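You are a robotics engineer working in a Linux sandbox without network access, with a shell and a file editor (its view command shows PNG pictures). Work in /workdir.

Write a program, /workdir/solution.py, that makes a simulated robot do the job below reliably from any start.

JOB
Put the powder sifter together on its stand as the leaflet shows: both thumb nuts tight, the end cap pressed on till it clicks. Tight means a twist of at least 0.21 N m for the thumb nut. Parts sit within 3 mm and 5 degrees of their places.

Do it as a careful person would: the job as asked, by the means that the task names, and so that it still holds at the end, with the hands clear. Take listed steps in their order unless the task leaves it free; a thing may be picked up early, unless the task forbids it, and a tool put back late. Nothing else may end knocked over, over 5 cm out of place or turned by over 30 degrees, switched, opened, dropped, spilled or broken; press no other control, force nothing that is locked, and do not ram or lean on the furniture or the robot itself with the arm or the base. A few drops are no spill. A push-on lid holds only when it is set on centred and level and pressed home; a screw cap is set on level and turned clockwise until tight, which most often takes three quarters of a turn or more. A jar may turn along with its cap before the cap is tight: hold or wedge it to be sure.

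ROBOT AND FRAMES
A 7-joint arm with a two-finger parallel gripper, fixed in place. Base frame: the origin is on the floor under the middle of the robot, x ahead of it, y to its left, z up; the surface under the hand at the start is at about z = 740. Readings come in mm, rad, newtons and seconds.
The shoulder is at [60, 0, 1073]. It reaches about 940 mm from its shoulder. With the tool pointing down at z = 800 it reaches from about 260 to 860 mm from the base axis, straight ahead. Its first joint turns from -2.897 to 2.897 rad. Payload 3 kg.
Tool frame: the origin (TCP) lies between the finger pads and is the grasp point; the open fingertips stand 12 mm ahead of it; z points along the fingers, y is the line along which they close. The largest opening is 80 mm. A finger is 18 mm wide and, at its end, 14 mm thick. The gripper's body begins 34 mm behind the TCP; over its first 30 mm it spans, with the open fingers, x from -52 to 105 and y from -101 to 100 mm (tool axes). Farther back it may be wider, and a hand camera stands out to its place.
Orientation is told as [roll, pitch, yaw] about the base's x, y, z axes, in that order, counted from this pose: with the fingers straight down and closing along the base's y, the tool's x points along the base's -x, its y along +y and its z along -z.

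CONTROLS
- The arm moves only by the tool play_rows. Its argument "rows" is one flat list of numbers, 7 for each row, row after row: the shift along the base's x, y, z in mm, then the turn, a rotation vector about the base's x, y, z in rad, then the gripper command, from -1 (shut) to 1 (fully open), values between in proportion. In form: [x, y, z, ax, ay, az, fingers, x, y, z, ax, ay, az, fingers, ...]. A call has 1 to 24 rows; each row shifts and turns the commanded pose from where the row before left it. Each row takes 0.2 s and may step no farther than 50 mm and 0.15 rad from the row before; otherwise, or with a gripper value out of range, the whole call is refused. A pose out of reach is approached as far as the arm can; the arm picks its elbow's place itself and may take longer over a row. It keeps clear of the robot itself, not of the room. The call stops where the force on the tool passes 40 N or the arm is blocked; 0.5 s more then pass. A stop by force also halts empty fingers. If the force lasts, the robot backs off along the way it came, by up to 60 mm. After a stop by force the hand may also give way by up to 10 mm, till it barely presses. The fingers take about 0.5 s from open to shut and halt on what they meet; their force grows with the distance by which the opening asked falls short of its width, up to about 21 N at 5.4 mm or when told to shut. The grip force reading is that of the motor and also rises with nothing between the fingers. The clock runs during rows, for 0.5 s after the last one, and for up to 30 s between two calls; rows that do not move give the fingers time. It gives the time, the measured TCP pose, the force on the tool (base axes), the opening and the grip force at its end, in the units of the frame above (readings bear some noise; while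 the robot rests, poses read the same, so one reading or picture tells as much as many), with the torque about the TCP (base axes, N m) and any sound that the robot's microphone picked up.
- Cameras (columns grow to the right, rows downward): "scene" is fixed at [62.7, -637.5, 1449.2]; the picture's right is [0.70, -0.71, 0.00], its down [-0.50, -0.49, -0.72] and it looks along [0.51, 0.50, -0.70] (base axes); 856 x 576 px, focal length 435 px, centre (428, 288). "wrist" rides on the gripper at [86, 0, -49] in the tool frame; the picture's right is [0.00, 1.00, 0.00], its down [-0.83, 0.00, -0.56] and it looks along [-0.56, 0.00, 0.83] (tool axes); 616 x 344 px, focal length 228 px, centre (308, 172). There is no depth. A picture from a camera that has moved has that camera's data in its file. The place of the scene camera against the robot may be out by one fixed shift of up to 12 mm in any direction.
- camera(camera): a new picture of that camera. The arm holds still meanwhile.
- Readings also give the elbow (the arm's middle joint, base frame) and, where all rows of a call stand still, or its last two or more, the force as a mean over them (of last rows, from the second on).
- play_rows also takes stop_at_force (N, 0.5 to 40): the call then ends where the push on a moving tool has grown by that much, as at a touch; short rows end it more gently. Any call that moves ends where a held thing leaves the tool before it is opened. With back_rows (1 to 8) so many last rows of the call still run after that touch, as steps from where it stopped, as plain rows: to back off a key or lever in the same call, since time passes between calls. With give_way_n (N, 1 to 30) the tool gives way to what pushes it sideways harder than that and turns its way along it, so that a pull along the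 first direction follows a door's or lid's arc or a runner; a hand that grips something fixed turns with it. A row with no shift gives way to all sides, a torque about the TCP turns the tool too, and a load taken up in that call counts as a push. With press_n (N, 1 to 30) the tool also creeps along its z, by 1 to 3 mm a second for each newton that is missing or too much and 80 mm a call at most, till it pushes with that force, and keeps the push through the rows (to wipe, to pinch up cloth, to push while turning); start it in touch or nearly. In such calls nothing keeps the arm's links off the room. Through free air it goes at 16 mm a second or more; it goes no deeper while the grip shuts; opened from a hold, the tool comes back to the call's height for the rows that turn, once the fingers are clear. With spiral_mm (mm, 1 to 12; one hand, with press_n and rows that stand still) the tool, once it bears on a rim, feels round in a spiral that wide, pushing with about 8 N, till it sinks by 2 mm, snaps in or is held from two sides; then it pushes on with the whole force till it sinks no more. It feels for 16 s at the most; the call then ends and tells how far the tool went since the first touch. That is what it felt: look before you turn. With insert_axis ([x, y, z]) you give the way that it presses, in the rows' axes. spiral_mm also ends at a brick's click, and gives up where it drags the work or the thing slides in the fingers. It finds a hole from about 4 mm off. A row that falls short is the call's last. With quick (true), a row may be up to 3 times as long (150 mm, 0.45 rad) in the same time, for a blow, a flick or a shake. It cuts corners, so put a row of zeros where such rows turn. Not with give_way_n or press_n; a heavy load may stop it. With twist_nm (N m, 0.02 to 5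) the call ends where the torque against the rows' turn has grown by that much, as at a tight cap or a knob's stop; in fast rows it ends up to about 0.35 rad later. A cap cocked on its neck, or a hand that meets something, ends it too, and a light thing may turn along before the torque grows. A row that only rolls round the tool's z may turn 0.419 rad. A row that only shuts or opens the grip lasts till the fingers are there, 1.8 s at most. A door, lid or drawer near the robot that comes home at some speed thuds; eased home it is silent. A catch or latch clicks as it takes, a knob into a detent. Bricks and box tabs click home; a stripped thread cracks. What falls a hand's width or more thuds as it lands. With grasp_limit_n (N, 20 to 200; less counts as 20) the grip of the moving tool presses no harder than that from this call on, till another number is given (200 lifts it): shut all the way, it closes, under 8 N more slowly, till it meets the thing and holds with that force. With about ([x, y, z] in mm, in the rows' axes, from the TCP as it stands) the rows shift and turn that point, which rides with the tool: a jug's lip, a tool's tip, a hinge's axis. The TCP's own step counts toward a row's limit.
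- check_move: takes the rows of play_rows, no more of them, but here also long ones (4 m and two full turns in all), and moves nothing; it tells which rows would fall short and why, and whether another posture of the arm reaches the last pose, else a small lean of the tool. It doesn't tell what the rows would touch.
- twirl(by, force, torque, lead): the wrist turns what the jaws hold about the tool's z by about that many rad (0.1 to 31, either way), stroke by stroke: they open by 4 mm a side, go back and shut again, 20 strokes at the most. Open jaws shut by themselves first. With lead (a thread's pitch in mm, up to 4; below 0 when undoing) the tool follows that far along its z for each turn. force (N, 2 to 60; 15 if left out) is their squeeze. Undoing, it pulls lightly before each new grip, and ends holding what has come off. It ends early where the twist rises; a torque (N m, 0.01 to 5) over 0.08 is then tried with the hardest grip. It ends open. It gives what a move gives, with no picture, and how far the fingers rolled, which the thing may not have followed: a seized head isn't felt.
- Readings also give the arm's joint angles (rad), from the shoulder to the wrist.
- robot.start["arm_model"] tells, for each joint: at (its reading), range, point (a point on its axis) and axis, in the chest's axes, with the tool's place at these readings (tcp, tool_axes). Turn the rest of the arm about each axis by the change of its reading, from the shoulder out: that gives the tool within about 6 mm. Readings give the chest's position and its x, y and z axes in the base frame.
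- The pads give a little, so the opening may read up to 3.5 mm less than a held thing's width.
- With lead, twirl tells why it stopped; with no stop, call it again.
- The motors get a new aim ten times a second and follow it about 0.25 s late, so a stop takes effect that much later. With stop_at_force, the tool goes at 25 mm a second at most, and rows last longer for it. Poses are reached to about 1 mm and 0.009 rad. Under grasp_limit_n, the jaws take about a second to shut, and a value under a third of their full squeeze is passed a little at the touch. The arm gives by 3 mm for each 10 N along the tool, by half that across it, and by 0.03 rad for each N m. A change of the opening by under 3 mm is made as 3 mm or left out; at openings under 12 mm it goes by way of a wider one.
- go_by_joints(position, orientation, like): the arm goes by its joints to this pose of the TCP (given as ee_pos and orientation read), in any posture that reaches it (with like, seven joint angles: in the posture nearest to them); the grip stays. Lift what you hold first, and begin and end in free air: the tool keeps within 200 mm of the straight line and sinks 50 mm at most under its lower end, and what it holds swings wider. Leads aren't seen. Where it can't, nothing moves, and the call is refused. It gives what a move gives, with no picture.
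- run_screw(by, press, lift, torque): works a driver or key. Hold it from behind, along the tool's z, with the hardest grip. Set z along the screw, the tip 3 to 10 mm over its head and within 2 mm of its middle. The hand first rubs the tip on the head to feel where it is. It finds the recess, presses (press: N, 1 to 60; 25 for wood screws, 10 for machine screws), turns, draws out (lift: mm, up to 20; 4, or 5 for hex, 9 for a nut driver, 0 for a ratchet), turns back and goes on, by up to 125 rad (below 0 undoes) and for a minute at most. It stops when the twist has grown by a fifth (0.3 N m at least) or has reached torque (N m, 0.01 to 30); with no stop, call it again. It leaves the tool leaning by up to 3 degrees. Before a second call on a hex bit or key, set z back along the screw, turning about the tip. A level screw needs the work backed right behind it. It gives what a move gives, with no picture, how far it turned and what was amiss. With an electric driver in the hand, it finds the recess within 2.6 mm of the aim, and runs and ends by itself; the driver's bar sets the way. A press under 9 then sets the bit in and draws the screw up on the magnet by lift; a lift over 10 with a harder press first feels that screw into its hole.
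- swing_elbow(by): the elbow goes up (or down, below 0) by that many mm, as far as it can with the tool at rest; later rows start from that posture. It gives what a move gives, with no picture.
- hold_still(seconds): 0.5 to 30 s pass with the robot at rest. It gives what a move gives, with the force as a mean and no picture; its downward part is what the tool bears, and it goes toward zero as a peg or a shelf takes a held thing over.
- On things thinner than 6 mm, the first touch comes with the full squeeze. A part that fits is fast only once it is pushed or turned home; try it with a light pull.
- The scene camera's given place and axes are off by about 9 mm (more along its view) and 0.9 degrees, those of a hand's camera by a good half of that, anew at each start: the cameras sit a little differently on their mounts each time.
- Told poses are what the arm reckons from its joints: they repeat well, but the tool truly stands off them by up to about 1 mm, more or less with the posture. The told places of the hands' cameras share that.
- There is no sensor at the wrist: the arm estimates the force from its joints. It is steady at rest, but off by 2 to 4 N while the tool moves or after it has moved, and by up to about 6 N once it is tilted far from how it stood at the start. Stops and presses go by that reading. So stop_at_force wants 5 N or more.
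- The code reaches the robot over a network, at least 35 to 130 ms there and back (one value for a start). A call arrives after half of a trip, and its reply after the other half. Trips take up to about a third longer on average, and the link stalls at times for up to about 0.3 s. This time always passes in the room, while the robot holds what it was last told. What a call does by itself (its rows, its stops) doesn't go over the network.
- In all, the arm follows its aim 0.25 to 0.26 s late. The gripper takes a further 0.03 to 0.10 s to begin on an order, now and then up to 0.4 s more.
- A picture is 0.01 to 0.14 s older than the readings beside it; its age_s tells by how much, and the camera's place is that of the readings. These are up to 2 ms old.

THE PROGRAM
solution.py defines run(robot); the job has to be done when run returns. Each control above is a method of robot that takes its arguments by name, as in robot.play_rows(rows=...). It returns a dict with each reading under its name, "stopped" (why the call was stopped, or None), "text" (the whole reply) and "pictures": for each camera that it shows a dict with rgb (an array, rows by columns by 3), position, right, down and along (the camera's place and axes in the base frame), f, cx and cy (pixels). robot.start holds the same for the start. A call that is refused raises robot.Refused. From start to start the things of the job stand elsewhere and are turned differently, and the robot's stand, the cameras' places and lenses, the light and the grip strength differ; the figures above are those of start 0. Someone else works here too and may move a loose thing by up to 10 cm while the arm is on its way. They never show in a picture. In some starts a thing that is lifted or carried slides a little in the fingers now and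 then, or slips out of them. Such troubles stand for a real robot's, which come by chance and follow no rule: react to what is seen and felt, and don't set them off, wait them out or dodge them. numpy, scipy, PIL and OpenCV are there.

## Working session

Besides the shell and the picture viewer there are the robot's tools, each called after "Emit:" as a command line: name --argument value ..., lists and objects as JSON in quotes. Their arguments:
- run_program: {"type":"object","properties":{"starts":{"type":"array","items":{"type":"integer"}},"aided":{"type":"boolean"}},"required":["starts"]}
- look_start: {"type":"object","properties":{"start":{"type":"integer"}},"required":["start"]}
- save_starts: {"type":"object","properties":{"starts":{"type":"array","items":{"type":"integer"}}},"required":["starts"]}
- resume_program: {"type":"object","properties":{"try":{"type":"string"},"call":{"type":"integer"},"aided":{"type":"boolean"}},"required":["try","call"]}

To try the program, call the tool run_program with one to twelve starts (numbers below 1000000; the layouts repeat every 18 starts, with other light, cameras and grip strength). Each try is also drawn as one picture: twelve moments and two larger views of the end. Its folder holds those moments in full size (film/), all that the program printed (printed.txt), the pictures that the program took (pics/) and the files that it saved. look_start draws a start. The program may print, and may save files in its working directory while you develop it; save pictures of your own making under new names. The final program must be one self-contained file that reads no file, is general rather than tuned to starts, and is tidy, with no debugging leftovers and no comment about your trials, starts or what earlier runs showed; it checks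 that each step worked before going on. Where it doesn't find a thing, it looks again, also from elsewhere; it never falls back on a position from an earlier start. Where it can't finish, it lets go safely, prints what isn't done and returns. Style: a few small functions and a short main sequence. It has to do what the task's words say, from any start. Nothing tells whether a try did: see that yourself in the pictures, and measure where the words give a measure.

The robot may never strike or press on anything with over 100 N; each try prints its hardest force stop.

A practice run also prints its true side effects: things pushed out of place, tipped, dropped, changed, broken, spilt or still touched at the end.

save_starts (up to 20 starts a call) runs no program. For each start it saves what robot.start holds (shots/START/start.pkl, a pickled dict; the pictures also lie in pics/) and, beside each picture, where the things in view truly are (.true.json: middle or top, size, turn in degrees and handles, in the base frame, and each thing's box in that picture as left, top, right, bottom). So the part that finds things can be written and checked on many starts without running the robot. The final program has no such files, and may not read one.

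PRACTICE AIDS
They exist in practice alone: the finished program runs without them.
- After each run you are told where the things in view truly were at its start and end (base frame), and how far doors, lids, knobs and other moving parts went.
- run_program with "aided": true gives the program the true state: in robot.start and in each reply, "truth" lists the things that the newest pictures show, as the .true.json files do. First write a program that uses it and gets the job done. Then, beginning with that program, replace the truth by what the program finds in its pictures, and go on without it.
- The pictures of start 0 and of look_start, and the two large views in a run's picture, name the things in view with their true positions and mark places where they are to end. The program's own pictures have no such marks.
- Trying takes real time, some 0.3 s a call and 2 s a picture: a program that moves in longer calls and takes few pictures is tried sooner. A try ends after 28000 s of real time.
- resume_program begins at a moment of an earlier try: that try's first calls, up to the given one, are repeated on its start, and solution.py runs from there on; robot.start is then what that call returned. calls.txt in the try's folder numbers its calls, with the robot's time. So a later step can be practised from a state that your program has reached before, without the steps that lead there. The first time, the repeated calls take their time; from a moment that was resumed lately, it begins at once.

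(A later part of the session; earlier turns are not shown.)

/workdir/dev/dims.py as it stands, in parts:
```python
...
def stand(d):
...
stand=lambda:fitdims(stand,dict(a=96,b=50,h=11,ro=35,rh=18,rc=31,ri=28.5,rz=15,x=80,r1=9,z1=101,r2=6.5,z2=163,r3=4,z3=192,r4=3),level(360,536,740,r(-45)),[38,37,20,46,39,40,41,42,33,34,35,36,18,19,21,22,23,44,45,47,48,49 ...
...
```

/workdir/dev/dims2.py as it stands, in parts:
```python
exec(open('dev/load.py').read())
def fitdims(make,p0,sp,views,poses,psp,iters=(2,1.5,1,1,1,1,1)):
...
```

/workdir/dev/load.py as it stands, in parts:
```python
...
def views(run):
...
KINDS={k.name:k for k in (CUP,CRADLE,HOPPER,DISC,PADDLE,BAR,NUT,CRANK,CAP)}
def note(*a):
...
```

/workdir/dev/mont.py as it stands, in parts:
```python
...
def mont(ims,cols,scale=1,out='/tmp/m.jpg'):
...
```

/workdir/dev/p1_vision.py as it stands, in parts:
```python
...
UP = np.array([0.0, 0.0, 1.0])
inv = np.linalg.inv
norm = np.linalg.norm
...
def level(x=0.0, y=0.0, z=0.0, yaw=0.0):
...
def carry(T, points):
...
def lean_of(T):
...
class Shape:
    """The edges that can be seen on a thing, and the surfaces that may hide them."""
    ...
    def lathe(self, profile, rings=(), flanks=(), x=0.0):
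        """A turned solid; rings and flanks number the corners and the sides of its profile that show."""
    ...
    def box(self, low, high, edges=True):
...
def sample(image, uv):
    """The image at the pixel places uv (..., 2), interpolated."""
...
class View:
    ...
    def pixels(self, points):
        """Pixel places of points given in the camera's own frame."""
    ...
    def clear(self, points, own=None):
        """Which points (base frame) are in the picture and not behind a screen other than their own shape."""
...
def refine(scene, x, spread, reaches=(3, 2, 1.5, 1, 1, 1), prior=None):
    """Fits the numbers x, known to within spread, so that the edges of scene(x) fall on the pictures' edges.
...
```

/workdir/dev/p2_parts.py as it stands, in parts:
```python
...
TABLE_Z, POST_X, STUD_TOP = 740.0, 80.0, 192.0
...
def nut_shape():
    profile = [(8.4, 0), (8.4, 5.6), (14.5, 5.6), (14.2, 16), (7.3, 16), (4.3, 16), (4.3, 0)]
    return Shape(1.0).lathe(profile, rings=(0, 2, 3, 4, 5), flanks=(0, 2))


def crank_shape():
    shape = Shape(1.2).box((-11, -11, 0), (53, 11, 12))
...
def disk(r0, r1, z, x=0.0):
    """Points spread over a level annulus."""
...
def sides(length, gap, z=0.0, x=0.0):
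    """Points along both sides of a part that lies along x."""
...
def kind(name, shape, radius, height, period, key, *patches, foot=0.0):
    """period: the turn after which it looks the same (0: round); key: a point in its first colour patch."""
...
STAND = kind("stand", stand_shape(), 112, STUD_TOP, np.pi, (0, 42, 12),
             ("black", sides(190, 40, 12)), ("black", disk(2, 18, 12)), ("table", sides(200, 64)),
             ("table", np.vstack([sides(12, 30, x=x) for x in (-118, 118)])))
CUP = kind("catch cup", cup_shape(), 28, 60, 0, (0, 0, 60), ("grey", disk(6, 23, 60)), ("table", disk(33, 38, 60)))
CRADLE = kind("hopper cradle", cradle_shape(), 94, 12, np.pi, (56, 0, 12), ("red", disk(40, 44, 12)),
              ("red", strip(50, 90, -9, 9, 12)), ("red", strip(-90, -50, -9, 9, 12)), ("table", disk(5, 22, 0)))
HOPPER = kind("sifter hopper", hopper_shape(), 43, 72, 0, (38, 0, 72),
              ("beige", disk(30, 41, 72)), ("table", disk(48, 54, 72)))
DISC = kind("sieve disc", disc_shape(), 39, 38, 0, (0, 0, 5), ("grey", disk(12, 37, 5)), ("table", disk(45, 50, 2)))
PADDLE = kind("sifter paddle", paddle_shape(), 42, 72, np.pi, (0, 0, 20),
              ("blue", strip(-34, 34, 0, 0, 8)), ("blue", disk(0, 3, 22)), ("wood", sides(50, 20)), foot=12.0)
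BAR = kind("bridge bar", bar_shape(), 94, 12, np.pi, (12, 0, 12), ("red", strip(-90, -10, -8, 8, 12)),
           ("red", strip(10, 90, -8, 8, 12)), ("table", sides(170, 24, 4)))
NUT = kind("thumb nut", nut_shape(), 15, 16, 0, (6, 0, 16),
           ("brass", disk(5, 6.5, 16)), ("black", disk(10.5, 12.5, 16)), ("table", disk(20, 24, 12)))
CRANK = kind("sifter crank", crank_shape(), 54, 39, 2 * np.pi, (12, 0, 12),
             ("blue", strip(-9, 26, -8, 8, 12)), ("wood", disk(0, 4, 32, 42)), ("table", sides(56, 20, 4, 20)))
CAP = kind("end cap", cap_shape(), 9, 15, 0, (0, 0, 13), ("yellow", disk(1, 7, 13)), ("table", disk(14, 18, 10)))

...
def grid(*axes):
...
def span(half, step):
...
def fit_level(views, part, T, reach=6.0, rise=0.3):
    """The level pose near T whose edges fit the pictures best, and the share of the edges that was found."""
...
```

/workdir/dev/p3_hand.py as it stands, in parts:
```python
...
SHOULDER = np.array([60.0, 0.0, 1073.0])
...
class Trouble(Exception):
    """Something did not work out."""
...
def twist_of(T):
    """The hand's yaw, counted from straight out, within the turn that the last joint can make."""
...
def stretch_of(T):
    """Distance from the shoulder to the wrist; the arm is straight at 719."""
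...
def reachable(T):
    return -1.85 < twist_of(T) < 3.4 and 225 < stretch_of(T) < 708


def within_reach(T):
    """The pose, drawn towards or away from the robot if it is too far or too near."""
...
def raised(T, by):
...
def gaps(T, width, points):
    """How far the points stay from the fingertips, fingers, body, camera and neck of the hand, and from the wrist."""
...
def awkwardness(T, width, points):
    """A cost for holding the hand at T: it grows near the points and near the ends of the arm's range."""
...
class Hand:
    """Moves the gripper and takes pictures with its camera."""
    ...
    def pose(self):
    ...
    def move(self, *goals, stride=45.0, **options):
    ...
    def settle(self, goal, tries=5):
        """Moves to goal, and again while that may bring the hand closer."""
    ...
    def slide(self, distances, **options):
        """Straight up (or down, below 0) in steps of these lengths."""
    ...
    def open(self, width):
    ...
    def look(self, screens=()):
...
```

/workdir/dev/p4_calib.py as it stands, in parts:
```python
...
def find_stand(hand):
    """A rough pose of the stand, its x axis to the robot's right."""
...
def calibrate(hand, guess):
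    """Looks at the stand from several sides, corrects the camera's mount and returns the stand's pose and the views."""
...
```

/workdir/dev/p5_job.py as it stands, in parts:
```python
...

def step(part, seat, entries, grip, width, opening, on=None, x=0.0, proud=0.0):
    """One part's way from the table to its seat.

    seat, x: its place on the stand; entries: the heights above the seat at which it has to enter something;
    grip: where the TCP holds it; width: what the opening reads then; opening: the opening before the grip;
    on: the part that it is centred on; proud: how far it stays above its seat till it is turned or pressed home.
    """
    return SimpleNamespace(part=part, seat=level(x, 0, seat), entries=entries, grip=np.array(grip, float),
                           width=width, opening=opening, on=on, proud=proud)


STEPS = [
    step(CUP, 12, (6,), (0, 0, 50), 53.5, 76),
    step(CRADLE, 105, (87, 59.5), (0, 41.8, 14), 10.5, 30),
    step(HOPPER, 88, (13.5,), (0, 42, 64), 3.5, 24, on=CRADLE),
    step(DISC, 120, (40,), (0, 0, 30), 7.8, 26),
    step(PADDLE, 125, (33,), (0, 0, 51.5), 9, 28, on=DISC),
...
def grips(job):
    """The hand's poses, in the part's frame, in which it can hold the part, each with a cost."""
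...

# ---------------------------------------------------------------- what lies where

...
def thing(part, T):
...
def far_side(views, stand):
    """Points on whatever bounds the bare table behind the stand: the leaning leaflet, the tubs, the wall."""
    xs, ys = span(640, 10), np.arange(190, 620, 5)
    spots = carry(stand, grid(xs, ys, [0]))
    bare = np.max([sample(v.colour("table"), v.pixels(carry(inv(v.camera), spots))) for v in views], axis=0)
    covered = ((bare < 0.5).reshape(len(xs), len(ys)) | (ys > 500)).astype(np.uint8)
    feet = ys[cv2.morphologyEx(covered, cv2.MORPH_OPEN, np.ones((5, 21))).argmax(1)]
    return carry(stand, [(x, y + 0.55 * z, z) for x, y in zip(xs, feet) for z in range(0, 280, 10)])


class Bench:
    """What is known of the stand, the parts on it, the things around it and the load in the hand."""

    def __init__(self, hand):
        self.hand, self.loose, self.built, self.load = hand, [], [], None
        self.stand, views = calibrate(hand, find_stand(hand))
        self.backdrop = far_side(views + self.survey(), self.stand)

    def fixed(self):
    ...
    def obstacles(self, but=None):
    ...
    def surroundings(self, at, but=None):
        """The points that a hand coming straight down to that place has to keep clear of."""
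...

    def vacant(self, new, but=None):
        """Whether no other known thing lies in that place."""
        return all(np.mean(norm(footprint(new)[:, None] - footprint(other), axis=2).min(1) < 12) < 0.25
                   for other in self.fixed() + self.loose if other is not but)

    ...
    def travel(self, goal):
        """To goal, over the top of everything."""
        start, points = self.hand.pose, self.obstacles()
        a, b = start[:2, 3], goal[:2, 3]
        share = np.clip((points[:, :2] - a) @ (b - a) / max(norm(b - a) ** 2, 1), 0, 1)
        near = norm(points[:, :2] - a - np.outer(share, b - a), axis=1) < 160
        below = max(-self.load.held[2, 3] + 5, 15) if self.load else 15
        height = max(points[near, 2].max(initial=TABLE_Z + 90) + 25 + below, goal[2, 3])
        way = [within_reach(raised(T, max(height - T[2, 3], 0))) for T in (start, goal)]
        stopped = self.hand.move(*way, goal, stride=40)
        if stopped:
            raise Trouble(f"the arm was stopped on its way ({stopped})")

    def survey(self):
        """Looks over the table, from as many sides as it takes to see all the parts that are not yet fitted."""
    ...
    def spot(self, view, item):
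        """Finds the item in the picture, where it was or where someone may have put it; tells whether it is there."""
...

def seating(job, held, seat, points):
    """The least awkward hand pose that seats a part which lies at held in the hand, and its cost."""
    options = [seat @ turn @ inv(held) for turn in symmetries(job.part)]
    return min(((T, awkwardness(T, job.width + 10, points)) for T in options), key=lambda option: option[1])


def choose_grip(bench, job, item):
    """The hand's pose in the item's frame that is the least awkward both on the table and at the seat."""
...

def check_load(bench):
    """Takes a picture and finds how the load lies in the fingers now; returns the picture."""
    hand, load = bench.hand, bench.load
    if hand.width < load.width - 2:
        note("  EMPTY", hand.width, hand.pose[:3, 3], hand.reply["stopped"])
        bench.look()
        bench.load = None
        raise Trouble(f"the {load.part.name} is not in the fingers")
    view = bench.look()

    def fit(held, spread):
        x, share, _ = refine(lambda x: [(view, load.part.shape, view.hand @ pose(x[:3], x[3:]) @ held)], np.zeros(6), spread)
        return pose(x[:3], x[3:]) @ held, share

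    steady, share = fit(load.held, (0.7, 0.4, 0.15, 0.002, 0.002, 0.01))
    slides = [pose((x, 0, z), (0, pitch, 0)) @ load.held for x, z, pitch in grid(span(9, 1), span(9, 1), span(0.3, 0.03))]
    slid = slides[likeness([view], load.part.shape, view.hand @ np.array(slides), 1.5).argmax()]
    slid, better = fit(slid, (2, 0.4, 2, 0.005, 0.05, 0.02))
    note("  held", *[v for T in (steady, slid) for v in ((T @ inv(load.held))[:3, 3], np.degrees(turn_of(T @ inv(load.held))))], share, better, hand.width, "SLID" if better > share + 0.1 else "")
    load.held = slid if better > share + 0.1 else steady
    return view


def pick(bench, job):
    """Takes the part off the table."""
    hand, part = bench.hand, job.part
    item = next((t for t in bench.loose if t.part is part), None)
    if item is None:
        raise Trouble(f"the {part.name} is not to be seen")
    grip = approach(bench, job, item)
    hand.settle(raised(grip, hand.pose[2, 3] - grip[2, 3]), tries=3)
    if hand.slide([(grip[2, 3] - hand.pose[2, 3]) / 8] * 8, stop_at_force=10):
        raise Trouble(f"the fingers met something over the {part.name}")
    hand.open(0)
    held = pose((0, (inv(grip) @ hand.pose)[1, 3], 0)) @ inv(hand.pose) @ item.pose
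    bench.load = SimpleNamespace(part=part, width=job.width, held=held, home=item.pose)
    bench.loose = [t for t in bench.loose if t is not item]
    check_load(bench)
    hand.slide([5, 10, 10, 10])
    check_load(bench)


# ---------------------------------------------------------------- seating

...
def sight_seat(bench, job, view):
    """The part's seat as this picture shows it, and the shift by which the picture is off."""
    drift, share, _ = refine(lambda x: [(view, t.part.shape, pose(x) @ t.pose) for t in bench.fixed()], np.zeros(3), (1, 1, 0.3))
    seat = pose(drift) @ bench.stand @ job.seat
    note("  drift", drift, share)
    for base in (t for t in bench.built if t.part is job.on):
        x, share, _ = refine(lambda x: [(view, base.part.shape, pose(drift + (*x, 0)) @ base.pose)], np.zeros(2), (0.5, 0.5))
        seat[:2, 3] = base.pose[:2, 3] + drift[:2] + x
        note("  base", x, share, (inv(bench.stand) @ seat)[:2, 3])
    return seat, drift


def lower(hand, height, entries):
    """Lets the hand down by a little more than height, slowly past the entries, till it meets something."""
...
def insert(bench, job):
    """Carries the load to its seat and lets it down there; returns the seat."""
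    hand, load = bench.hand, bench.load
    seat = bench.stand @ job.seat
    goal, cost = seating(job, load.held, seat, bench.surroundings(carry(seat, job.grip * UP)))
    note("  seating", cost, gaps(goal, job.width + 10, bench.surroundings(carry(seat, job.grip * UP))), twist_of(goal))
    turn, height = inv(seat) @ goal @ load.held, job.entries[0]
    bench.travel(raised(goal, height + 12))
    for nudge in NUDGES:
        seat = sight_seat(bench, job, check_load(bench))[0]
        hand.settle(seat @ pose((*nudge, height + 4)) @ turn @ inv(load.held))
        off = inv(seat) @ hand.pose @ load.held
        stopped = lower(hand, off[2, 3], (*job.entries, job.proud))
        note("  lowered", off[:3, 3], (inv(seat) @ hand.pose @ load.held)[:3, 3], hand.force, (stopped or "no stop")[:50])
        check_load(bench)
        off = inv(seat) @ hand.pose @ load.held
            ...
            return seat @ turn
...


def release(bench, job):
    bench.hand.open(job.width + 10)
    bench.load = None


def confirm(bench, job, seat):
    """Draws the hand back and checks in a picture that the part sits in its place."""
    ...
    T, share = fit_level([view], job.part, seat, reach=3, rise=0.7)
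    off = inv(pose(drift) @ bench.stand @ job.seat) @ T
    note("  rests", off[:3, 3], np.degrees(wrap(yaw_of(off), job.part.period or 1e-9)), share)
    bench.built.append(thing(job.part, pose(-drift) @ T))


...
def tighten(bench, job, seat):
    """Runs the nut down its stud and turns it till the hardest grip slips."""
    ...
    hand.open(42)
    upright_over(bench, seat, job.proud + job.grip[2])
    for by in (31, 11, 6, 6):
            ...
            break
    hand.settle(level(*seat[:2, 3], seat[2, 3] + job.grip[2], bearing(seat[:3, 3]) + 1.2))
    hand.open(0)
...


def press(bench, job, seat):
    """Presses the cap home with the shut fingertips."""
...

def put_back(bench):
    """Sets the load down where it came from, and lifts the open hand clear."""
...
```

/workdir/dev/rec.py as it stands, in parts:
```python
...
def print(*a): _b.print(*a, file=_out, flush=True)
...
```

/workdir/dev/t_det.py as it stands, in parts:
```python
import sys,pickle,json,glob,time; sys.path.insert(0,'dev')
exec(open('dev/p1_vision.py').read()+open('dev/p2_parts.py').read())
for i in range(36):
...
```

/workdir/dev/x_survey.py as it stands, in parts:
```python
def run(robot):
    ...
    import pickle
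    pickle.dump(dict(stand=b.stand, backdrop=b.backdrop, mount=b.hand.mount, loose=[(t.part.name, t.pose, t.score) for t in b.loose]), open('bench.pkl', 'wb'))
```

```bash
cd /workdir && cat > dev/plan_test.py <<'EOF'
exec(open('dev/load.py').read())
_note=note; note=lambda *a: None
ims=[]
for d in sorted(glob.glob('runs/012_*')):
    B=pickle.load(open(d+'/bench.pkl','rb')); S=B['stand']
    b=Bench.__new__(Bench); b.stand=S; b.built=[]; b.load=None; b.backdrop=B['backdrop']
    b.loose=[thing(KINDS[n],T) for n,T,sc in B['loose']]
    L,V=views(d); X,Y=np.meshgrid(np.arange(-660,660,3.),np.arange(560,-230,-3.)); P=carry(S,np.c_[X.ravel(),Y.ravel(),0*X.ravel()]); stack=[]
    for v in V:
        v.camera=v.hand@B['mount']; ok=v.clear(P)&(carry(inv(v.camera),P)[:,2]>0); stack.append(np.where(ok[:,None],sample(v.rgb,v.pixels(carry(inv(v.camera),P))).astype(float),np.nan))
    im=np.nan_to_num(np.nanmedian(stack,0)).reshape(X.shape+(3,)).astype(np.uint8)
    for p in carry(inv(S),b.backdrop):
        if abs(p[2])<1: cv2.circle(im,(int((p[0]+660)/3),int((560-p[1])/3)),1,(255,0,255),-1)
    cv2.putText(im,d[-2:],(5,20),0,.7,(255,255,0),2); ims.append(im)
    out=[]; t0=time.time()
    for job in STEPS:
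        item=next(t for t in b.loose if t.part is job.part)
        try:
            g=choose_grip(b,job,item); T=item.pose@g
            gp=gaps(T,job.opening,b.surroundings(carry(item.pose,job.grip*UP),but=item))
            seat=S@job.seat; pts=b.surroundings(carry(seat,job.grip*UP)); G,c=seating(job,inv(g),seat,pts); g2=gaps(G,job.width+10,pts)
            if lean_of(g)>0.2 or gp[1:].min()<12: out.append(f"{job.part.name.split()[-1]}{carry(inv(S),item.pose[:3,3])[:2].round()} L{np.degrees(lean_of(g)):.0f} {gp.clip(-99,99).round().astype(int)} seat{g2[2:].min():.0f}")
        except Trouble as e: out.append(str(e).upper())
        b.loose=[t for t in b.loose if t is not item]; b.built.append(thing(job.part,S@job.seat))
    print(d[-2:],round(time.time()-t0,1),' | '.join(out))
mont(ims,4)
EOF
python3 -W ignore dev/plan_test.py
```

```text
37 10.0 cradle[-275.  132.] L14 [ 7 21 43 24 64 28] seat14
39 11.4 cradle[-183.   99.] L14 [ 7 22 43 36 45 47] seat16
40 12.9 cradle[-106.  134.] L14 [ 7 22  6 31 24 10] seat16 | cap[64. 85.] L21 [14 21 39 10 44 21] seat33
41 11.5 cradle[-71. 158.] L7 [ 7 23 11 24 41 26] seat14 | cap[-13.  80.] L21 [17 21 22  0 27 19] seat33
42 12.0 
43 9.5 cradle[-150.  150.] L14 [ 7 22 12 36 44 48] seat16 | nut[148.  78.] L14 [13 23 45 25 62 19] seat32
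46 12.5 cradle[-142.  135.] L28 [ 7 19 -2 23  8 13] seat0 | hopper[-330.   70.] L14 [99 99 99 99 99 91] seat25 | nut[-49. -93.] L14 [13 20 31 15 26 99] seat36 | crank[ 68. 141.] L14 [18 37 21 11 20 32] seat37
47 13.8 cradle[-199.   81.] L14 [ 8 22 43 22 56 40] seat16
48 12.8 nut[-41. 113.] L14 [13 23 35 24 30 20] seat32 | cap[ 75. -79.] L14 [10 21 33 14 28 99] seat16
49 14.3 cap[ 18. -99.] L14 [17 21 38 11 32 99] seat16
51 13.3 bar[178. 220.] L7 [ 4 22 12 42 33 80] seat18 | nut[ 91. 124.] L14 [13 23 37 16 55 43] seat31 | THE HAND CANNOT GET AT THE SIFTER CRANK
52 9.2 nut[ 72. 180.] L0 [11 10 34 40 36 19] seat30 | cap[264. 282.] L21 [17 21 25 32 61 99] seat27
```

View /tmp/m.jpg

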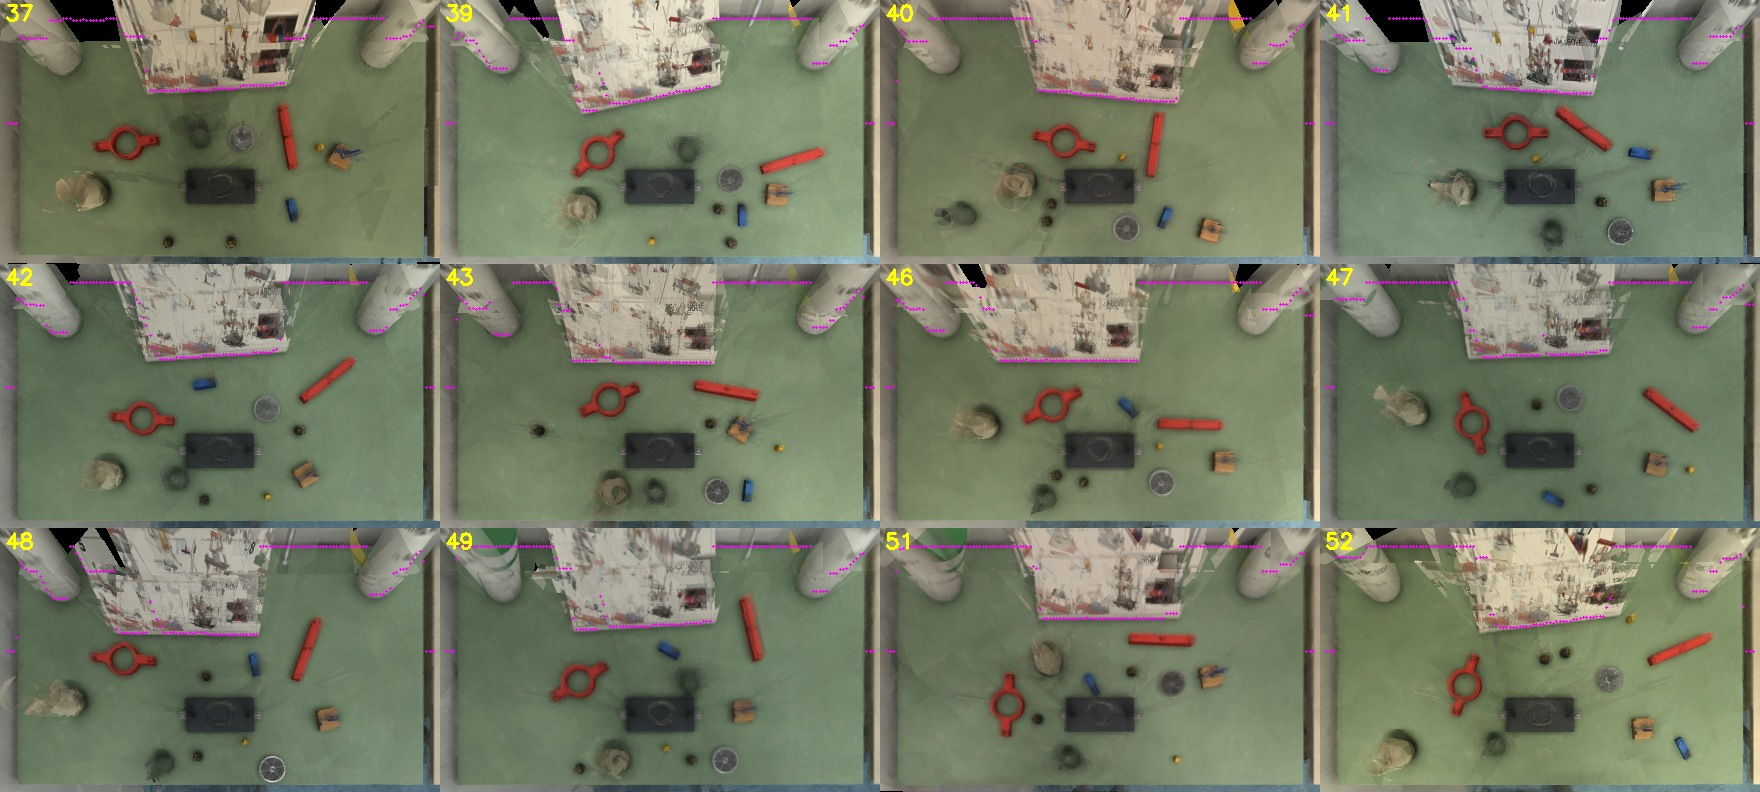

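```bash
cd /workdir && cat > /tmp/e3.py <<'EOF'
exec(open('dev/load.py').read())
d='runs/012_start51'
B=pickle.load(open(d+'/bench.pkl','rb')); S=B['stand']
b=Bench.__new__(Bench); b.stand=S; b.load=None; b.backdrop=B['backdrop']
b.loose=[thing(KINDS[n],T) for n,T,sc in B['loose'] if KINDS[n] in (CRANK,CAP)]
b.built=[thing(j.part,S@j.seat) for j in STEPS[:8]]
job=STEPS[8]; item=[t for t in b.loose if t.part is CRANK][0]
print((inv(S)@item.pose).round(1))
here=b.surroundings(carry(item.pose,job.grip*UP),but=item); seat=S@job.seat; there=b.surroundings(carry(seat,job.grip*UP))
cs=sorted(((c+awkwardness(item.pose@g,job.opening,here),g) for c,g in ((c,g) for g,c in grips(job))),key=lambda c:c[0])
for c,g in cs[:8]:
    G,c2=seating(job,inv(g),seat,there); note(c,c2,np.degrees(lean_of(g)),twist_of(item.pose@g),twist_of(G),gaps(item.pose@g,job.opening,here))
EOF
python3 /tmp/e3.py
```

```text
[[  0.5   0.9   0.  -34.2]
 [ -0.9   0.5   0.  107.8]
 [  0.    0.    1.   -0. ]
 [  0.    0.    0.    1. ]]
335.13 inf 28.00 3.22 -1.87 [13.3 23.0 18.0 0.5 34.6 40.4]
382.25 inf 28.00 2.96 -2.14 [8.7 19.0 15.7 -1.1 31.2 48.6]
495.51 inf 28.00 2.69 3.89 [3.3 13.3 8.6 -2.4 24.4 51.9]
541.56 inf 21.00 3.22 -1.87 [13.1 21.1 13.3 -5.4 21.0 23.7]
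571.28 inf 21.00 2.96 -2.14 [9.0 16.9 11.0 -5.8 17.6 30.3]
755.25 inf 21.00 2.69 3.89 [2.3 11.0 4.3 -6.4 10.8 32.6]
786.96 1.76 21.00 0.08 1.27 [13.1 21.1 13.3 -10.9 21.0 23.7]
797.86 1.76 28.00 0.08 1.27 [13.3 23.0 18.0 -10.9 34.6 40.4]
```

```bash
cd /workdir && python3 - <<'EOF'
p=open('dev/p2_parts.py').read()
p=p.replace("lathe(profile, rings=(0, 2, 3, 4, 5), flanks=(0, 2))\n\n\ndef crank","lathe(profile, rings=(0, 2, 3, 5), flanks=(0, 2))\n\n\ndef crank")
p=p.replace('''CAP = kind("end cap"''','''BLOCK = kind("peg block", Shape().box((-30, -30, -12), (30, 30, 0)).lathe([(4, 0), (4, 16)], flanks=(0,)), 43, 16,
             np.pi / 2, (0, 0, 0), ("wood", sides(50, 20)))
CAP = kind("end cap"''')
open('dev/p2_parts.py','w').write(p)
p=open('dev/p3_hand.py').read()
p=p.replace("-1.85 < twist_of(T) < 3.4","-1.92 < twist_of(T) < 3.48")
open('dev/p3_hand.py','w').write(p)

p=open('dev/p5_job.py').read()
a=p.index('def step(part'); b=p.index('# ---------------------------------------------------------------- what lies where')
p=p[:a]+'''def step(part, seat, entries, holds, on=None, x=0.0, proud=0.0):
    """One part's way from the table to its seat.

    seat, x: its place on the stand; entries: the heights above the seat at which it has to enter something;
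    holds: where it can be gripped, best first; on: the part that it is centred on;
    proud: how far it stays above its seat till it is turned or pressed home.
    """
    return SimpleNamespace(part=part, seat=level(x, 0, seat), entries=entries, holds=holds, on=on, proud=proud)


def hold(at, width, ways=2, around=0.0):
    """A place for the TCP, what the opening reads there, and in how many ways the hand can be turned on it."""
    return [(level(yaw=around) @ level(*at, 2 * np.pi * way / ways), width) for way in range(ways)]


STEPS = [
    step(CUP, 12, (6,), [hold((0, 0, 50), 53.5, 1)]),
    step(CRADLE, 105, (87, 59.5), [hold((0, 41.8, 14), 10.5, around=a) for a in (0, 0.3, -0.3, 0.6, -0.6)]),
    step(HOPPER, 88, (13.5,), [hold((0, 42, 64), 3.5)], on=CRADLE),
    step(DISC, 120, (40,), [hold((0, 0, 30), 7.8, 1)]),
    step(PADDLE, 125, (33,), [hold((0, 0, 51.5), 9, 24)], on=DISC),
    step(BAR, 164.5, (32.5, 27.5, 24, 12), [hold((x, 0, 14), 23.8) for x in (0, 25, -25, 50, -50)]),
    step(NUT, 176.5, (15.5,), [hold((0, 0, 16), 28, 1)], x=-POST_X, proud=8),
    step(NUT, 176.5, (15.5,), [hold((0, 0, 16), 28, 1)], x=POST_X, proud=8),
    step(CRANK, 177, (20, 11.5), [hold((16, 0, 14), 21.8), hold((42, 0, 30), 15.5, 24)], on=BAR),
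    step(CAP, 189, (8,), [hold((0, 0, 14), 17.5, 1)], on=PADDLE, proud=3),
]


def turns(period):
    """The turns about z by multiples of period; by small steps if that is 0."""
    return [level(yaw=yaw) for yaw in np.arange(0, 2 * np.pi - 0.01, period or np.pi / 12)]


def grips(job):
    """The ways to hold the part, plainest first: the hand's pose in the part's frame, the openings and a cost."""
    found = [SimpleNamespace(pose=turn @ raised(T, 8 * abs(lean)) @ pose(turn=(0, lean, 0)), width=width,
                             opening=min(width + 20, 76), cost=8 * rank + 150 * abs(lean))
             for rank, ways in enumerate(job.holds) for T, width in ways for turn in turns(job.part.period)
             for lean in np.radians(span(28, 7))]
    return sorted(found, key=lambda grip: grip.cost)


'''+p[b:]
p=p.replace('''    covered = ((bare < 0.5).reshape(len(xs), len(ys)) | (ys > 500)).astype(np.uint8)
    feet = ys[cv2.morphologyEx(covered, cv2.MORPH_OPEN, np.ones((5, 21))).argmax(1)]
''','''    _, labels, stats, _ = cv2.connectedComponentsWithStats((bare > 0.7).reshape(len(xs), -1).astype(np.uint8), connectivity=4)
    covered = (stats[labels, cv2.CC_STAT_AREA] < 200) | (labels == 0) | (ys > 500)
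    feet = ys[cv2.morphologyEx(covered.astype(np.uint8), cv2.MORPH_OPEN, np.ones((5, 21))).argmax(1)]
''')
a=p.index('class Bench'); b=p.index('    def vacant')
p=p[:a]+'''def points_of(things):
    return np.vstack([carry(t.pose, t.part.cloud) for t in things])


class Bench:
    """What is known of the stand, the parts on it, the things around it and the load in the hand."""

    def __init__(self, hand):
        self.hand, self.loose, self.built, self.idle, self.load = hand, [], [], [], None
        self.stand, views = calibrate(hand, find_stand(hand))
        self.backdrop = far_side(views + self.survey(), self.stand)

    def fixed(self):
        return [thing(STAND, self.stand), *self.built]

    def things(self, but=None):
        return [t for t in self.fixed() + self.idle + self.loose if t is not but]

    def surroundings(self, at, things):
        """The points that a hand coming straight down to that place has to keep clear of."""
        table = disk(55, 110, self.stand[2, 3]) + (*at[:2], 0)
        points = np.vstack([self.backdrop, table] + [points_of(things) - drop * UP for drop in range(0, 200, 40)])
        return points[(norm(points[:, :2] - at[:2], axis=1) < 270) & (points[:, 2] > max(at[2] - 20, TABLE_Z - 5))]

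'''+p[b:]
p=p.replace("for other in self.fixed() + self.loose if other is not but)","for other in self.fixed() + self.loose if other is not but)")
p=p.replace("start, points = self.hand.pose, self.obstacles()","start, points = self.hand.pose, points_of(self.things())")
a=p.index('def seating'); b=p.index('def check_load')
p=p[:a]+'''def easiest(poses, width, points):
    """The least awkward of these hand poses, with its cost."""
    return min(((T, awkwardness(T, width, points)) for T in poses), key=lambda option: option[1])


def choose_grip(bench, job, item, things, seat=None):
    """The grip that is least awkward among those things, and at the seat if one is given; and its cost."""
    here = bench.surroundings(item.pose[:3, 3], things)
    there = None if seat is None else bench.surroundings(seat[:3, 3], things)
    best, lowest = None, np.inf
    for grip in grips(job):
        if grip.cost >= lowest:
            break
        cost = grip.cost + awkwardness(item.pose @ grip.pose, grip.opening, here)
        if cost < lowest and seat is not None:
            cost += easiest([seat @ turn @ grip.pose for turn in turns(job.part.period)], grip.width + 10, there)[1]
        if cost < lowest:
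            best, lowest = grip, cost
    return best, lowest


def approach(bench, job, item, seat):
    """Brings the open fingers just over the item and returns the grip to take."""
    hand, part = bench.hand, job.part
    for _ in range(4):
        planned = item.pose
        grip, cost = choose_grip(bench, job, item, bench.things(but=item), seat)
        if cost > 500:
            raise Trouble(f"the hand cannot get at the {part.name}")
        note("  grip", cost, grip.pose[:3, 3], "gaps", gaps(item.pose @ grip.pose, grip.opening, bench.surroundings(item.pose[:3, 3], bench.things(but=item))), "twist", twist_of(item.pose @ grip.pose), "lean", np.degrees(lean_of(grip.pose)), "stretch", stretch_of(item.pose @ grip.pose))
        hand.fingers = grip.opening / 40 - 1
        over = part.height - grip.pose[2, 3] + 12 + 10 * lean_of(grip.pose)
        bench.travel(within_reach(raised(planned @ grip.pose, over + 75)))
        far = bench.look()
        if not bench.spot(far, item):
            break
        if norm(carry(item.pose, part.cloud) - carry(planned, part.cloud), axis=1).max() > 8:
            note("  MOVED", item.pose[:3, 3] - planned[:3, 3])
            continue
        hand.move(within_reach(raised(item.pose @ grip.pose, over + 10)), stride=25)
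        near = bench.look()
        T = fit_level([far, near], part, item.pose, reach=3, rise=0.7)[0]
        share = fit_level([near], part, T, reach=2)[1]
        note("  approach", T[:3, 3] - planned[:3, 3], T[:3, 3], share)
        if share > 0.4:
            item.pose = T
            return grip
    raise Trouble(f"the {part.name} is not where it was seen")


'''+p[b:]
a=p.index('def pick('); b=p.index('# ---------------------------------------------------------------- seating')
p=p[:a]+'''def pick(bench, job, item, seat=None):
    """Takes the item off the table, in a grip that suits the seat."""
    hand, part = bench.hand, job.part
    grip = approach(bench, job, item, seat)
    goal = item.pose @ grip.pose
    hand.settle(raised(goal, hand.pose[2, 3] - goal[2, 3]), tries=3)
    if hand.slide([(goal[2, 3] - hand.pose[2, 3]) / 8] * 8, stop_at_force=10):
        raise Trouble(f"the fingers met something over the {part.name}")
    hand.open(0)
    held = pose((0, (inv(goal) @ hand.pose)[1, 3], 0)) @ inv(hand.pose) @ item.pose
    bench.load = SimpleNamespace(part=part, width=grip.width, held=held, home=item.pose)
    bench.loose = [t for t in bench.loose if t is not item]
    if part is PADDLE and not bench.idle:
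        bench.idle.append(thing(BLOCK, item.pose))
    check_load(bench)
    hand.slide([5, 10, 10, 10])
    check_load(bench)


'''+p[b:]
p=p.replace('''    drift, share, _ = refine(lambda x: [(view, t.part.shape, pose(x) @ t.pose) for t in bench.fixed()], np.zeros(3), (1, 1, 0.3))
    seat = pose(drift) @ bench.stand @ job.seat
    note("  drift", drift, share)
    for base in (t for t in bench.built if t.part is job.on):
        x, share, _ = refine(lambda x: [(view, base.part.shape, pose(drift + (*x, 0)) @ base.pose)], np.zeros(2), (0.5, 0.5))
        seat[:2, 3] = base.pose[:2, 3] + drift[:2] + x
''','''    def shifted(x):
        return bench.stand @ level(*x) @ inv(bench.stand)

    x, share, _ = refine(lambda x: [(view, t.part.shape, shifted(x) @ t.pose) for t in bench.fixed()],
                         np.zeros(4), (1, 1, 0.3, 0.003))
    drift = shifted(x)
    seat = drift @ bench.stand @ job.seat
    note("  drift", x[:3], np.degrees(x[3]), share)
    for base in (t for t in bench.built if t.part is job.on):
        x, share, _ = refine(lambda x: [(view, base.part.shape, level(*x) @ drift @ base.pose)], np.zeros(2), (0.5, 0.5))
        seat[:2, 3] = (level(*x) @ drift @ base.pose)[:2, 3]
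''')
p=p.replace('''    goal, cost = seating(job, load.held, seat, bench.surroundings(carry(seat, job.grip * UP)))
    note("  seating", cost, gaps(goal, job.width + 10, bench.surroundings(carry(seat, job.grip * UP))), twist_of(goal))
''','''    points = bench.surroundings(seat[:3, 3], bench.things())
    goal, cost = easiest([seat @ turn @ inv(load.held) for turn in turns(job.part.period)], load.width + 10, points)
    note("  seating", cost, gaps(goal, load.width + 10, points), twist_of(goal))
    if cost > 500:
        raise Trouble(f"the {job.part.name} cannot be seated in this grip")
''')
p=p.replace('''def release(bench, job):
    bench.hand.open(job.width + 10)
''','''def release(bench):
    bench.hand.open(bench.load.width + 10)
''')
p=p.replace("off = inv(pose(drift) @ bench.stand @ job.seat) @ T","off = inv(drift @ bench.stand @ job.seat) @ T").replace("thing(job.part, pose(-drift) @ T)","thing(job.part, inv(drift) @ T)")
p=p.replace("job.proud + job.grip[2])","job.proud + job.part.height)").replace("seat[2, 3] + job.grip[2], bearing","seat[2, 3] + job.part.height, bearing")
a=p.index('def put_back')
p=p[:a]+'''def set_down(bench, places):
    """Stands the load on the table at the handiest of these poses."""
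    hand, load = bench.hand, bench.load
    points = bench.surroundings(places[0][:3, 3], bench.things())
    goal = easiest([T @ inv(load.held) for T in places], load.width + 10, points)[0]
    place = goal @ load.held
    bench.travel(raised(goal, 30))
    check_load(bench)
    hand.settle(raised(place @ inv(load.held), 20))
    lower(hand, 20, (16, 0))
    release(bench)
    hand.slide([5, 10, 20])
    bench.loose.append(thing(load.part, place))


def clear_spot(bench, part):
    """Poses for the part at the roomiest of some handy spots beside the stand."""
    spots = carry(bench.stand, grid(np.r_[-400:-199:25, 200:401:25], span(100, 25), [0]))
    spots = spots[np.abs(norm(spots - SHOULDER * (1, 1, 0) - TABLE_Z * UP, axis=1) - 550) < 130]
    room = norm(spots[:, None, :2] - points_of(bench.things())[::3, :2], axis=2).min(1)
    return [pose(spots[room.argmax()]) @ turn for turn in turns(0)]


def make_room(bench):
    """Moves parts to a clear spot while that is easy, if they would be hard to fit from where they lie."""
    later = [item for item in bench.loose if item.part is not PADDLE]
    for item in later:
        index = next(i for i, job in enumerate(STEPS) if job.part is item.part and i >= len(bench.built))
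        job, earlier = STEPS[index], STEPS[len(bench.built):index]
        now = bench.things(but=item)
        then = [t for t in now if not any(t.part is job.part for job in earlier)]
        then += [thing(job.part, bench.stand @ job.seat) for job in earlier] + bench.built
        cost = choose_grip(bench, job, item, then, bench.stand @ job.seat)[1]
        if cost > 170 and choose_grip(bench, job, item, now)[1] < min(cost - 80, 170 if earlier else 500):
            note("MAKE ROOM", job.part.name, cost)
            pick(bench, job, item)
            set_down(bench, clear_spot(bench, job.part))


def let_go(bench):
    """Puts the load back where it came from, and lifts the open hand clear."""
    hand, load = bench.hand, bench.load
    if load:
        hand.slide([5, 10, 20])
        set_down(bench, [load.home])
    else:
        hand.open(hand.width + 10)
        hand.slide([10, 20, 30])


def fit_part(bench, job):
    """One step of the leaflet, tried again after a fresh look round if something goes amiss."""
    for attempt in range(4):
        try:
            make_room(bench)
            item = next((t for t in bench.loose if t.part is job.part), None)
            if item is None:
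                raise Trouble(f"the {job.part.name} is not to be seen")
            pick(bench, job, item, bench.stand @ job.seat)
            seat = insert(bench, job)
            break
        except Trouble as trouble:
            note("TROUBLE", trouble)
            let_go(bench)
            if attempt == 3:
                raise
            bench.survey()
    release(bench)
    if job.part is NUT:
        tighten(bench, job, seat)
    if job.part is CAP:
        press(bench, job, seat)
    confirm(bench, job, seat)


def run(robot):
    bench = Bench(Hand(robot))
    for job in STEPS:
        note(job.part.name)
        fit_part(bench, job)
    bench.hand.slide([30, 30, 30])
    note("DONE")
'''
open('dev/p5_job.py','w').write(p)
EOF
cat > dev/plan_test.py <<'EOF'
exec(open('dev/load.py').read())
_note=note; note=lambda *a: out.append(' '.join(map(str,a)))
ims=[]
def pick(b,job,item): 
    g,c=choose_grip(b,job,item,b.things(but=item)); out.append(f'(now {c:.0f} L{np.degrees(lean_of(g.pose)):.0f})'); b.loose=[t for t in b.loose if t is not item]; b.cur=item
def set_down(b,places): b.loose.append(thing(b.cur.part,places[0])); out.append(str(carry(inv(b.stand),places[0][:3,3]).round()))
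for d in sorted(glob.glob('runs/012_*')):
    B=pickle.load(open(d+'/bench.pkl','rb')); S=B['stand']
    b=Bench.__new__(Bench); b.stand=S; b.built=[]; b.idle=[]; b.load=None
    b.loose=[thing(KINDS[n],T) for n,T,sc in B['loose']]
    L,V=views(d); X,Y=np.meshgrid(np.arange(-660,660,3.),np.arange(560,100,-3.)); P=carry(S,np.c_[X.ravel(),Y.ravel(),0*X.ravel()]); stack=[]
    for v in V:
        v.camera=v.hand@B['mount']; ok=v.clear(P)&(carry(inv(v.camera),P)[:,2]>0); stack.append(np.where(ok[:,None],sample(v.rgb,v.pixels(carry(inv(v.camera),P))).astype(float),np.nan))
    b.backdrop=far_side(V[:8],S)
    im=np.nan_to_num(np.nanmedian(stack,0)).reshape(X.shape+(3,)).astype(np.uint8)
    for p in carry(inv(S),b.backdrop):
        if abs(p[2])<1: cv2.circle(im,(int((p[0]+660)/3),int((560-p[1])/3)),1,(255,0,255),-1)
    cv2.putText(im,d[-2:],(5,20),0,.7,(255,255,0),2); ims.append(im)
    out=[]; t0=time.time()
    for job in STEPS:
        make_room(b)
        item=next(t for t in b.loose if t.part is job.part)
        g,c=choose_grip(b,job,item,b.things(but=item),S@job.seat)
        if g is None: out.append('IMPOSSIBLE '+job.part.name)
        else:
            gp=gaps(item.pose@g.pose,g.opening,b.surroundings(item.pose[:3,3],b.things(but=item)))
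            if c>70 or gp[1:].min()<12 or job.part is CRANK: out.append(f"{job.part.name.split()[-1]} c{c:.0f} {g.pose[:2,3].round()} L{np.degrees(lean_of(g.pose)):.0f} {gp.clip(-99,99).round().astype(int)}")
        b.loose=[t for t in b.loose if t is not item]; b.built.append(thing(job.part,S@job.seat))
        if job.part is PADDLE: b.idle.append(thing(BLOCK,item.pose))
    print(d[-2:],round(time.time()-t0,1),' | '.join(out))
mont(ims,4)
EOF
python3 -W ignore dev/plan_test.py
```

```text
37 19.8 cradle c72 [ 0. 42.] L14 [ 3 21 43 24 64 28] | crank c8 [16.  0.] L0 [12 22 42 48 35 90] | cap c15 [0. 0.] L0 [ 8 10 22 36 87 51]
39 31.6 cradle c71 [ 0. 42.] L14 [ 3 22 43 36 45 47] | crank c18 [42.  0.] L0 [18 37 37 64 71 99]
40 59.6 cradle c260 [ 0. 42.] L14 [ 3 22  6 31 24 10] | crank c10 [16.  0.] L0 [11 22 20 48 21 99] | cap c124 [0. 0.] L21 [14 22 39 10 44 21]
41 34.5 MAKE ROOM end cap 361.1606444729965 | (now 57 L21) | [ 400. -100.    0.] | cradle c71 [ 0. 42.] L7 [ 3 22 11 24 39 26] | crank c9 [42.  0.] L0 [18 38 63 45 99 82]
42 33.4 crank c11 [42.  0.] L0 [18 38 15 64 41 31]
43 34.8 nut c54 [0. 0.] L14 [14 11 18 25 62 19] | crank c8 [16.  0.] L0 [11 22 48 48 83 99]
46 44.9 MAKE ROOM hopper cradle 424.11022054625903 | (now 80 L21) | [-250. -100.    0.] | crank c66 [42.  0.] L14 [18 37 21 11 20 32]
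47 31.4 crank c9 [42.  0.] L0 [18 38 64 62 57 99]
48 50.0 crank c26 [16.  0.] L7 [12 23 45 39 50 26]
49 52.7 crank c8 [42.  0.] L0 [18 38 49 58 41 22] | cap c78 [0. 0.] L14 [21 22 38 11 32 99]
51 42.7 MAKE ROOM sifter crank 520.108194941094 | (now 64 L21) | [400. -75.   0.] | bar c139 [50.  0.] L0 [ 2 22  7 48 29 59] | crank c16 [42.  0.] L0 [18 38 64 64 99 99]
52 36.4 nut c3 [0. 0.] L0 [11 10 34 40 36 19] | crank c9 [42.  0.] L0 [18 38 55 64 99 99] | cap c98 [0. 0.] L21 [21 20 25 30 60 99]
```

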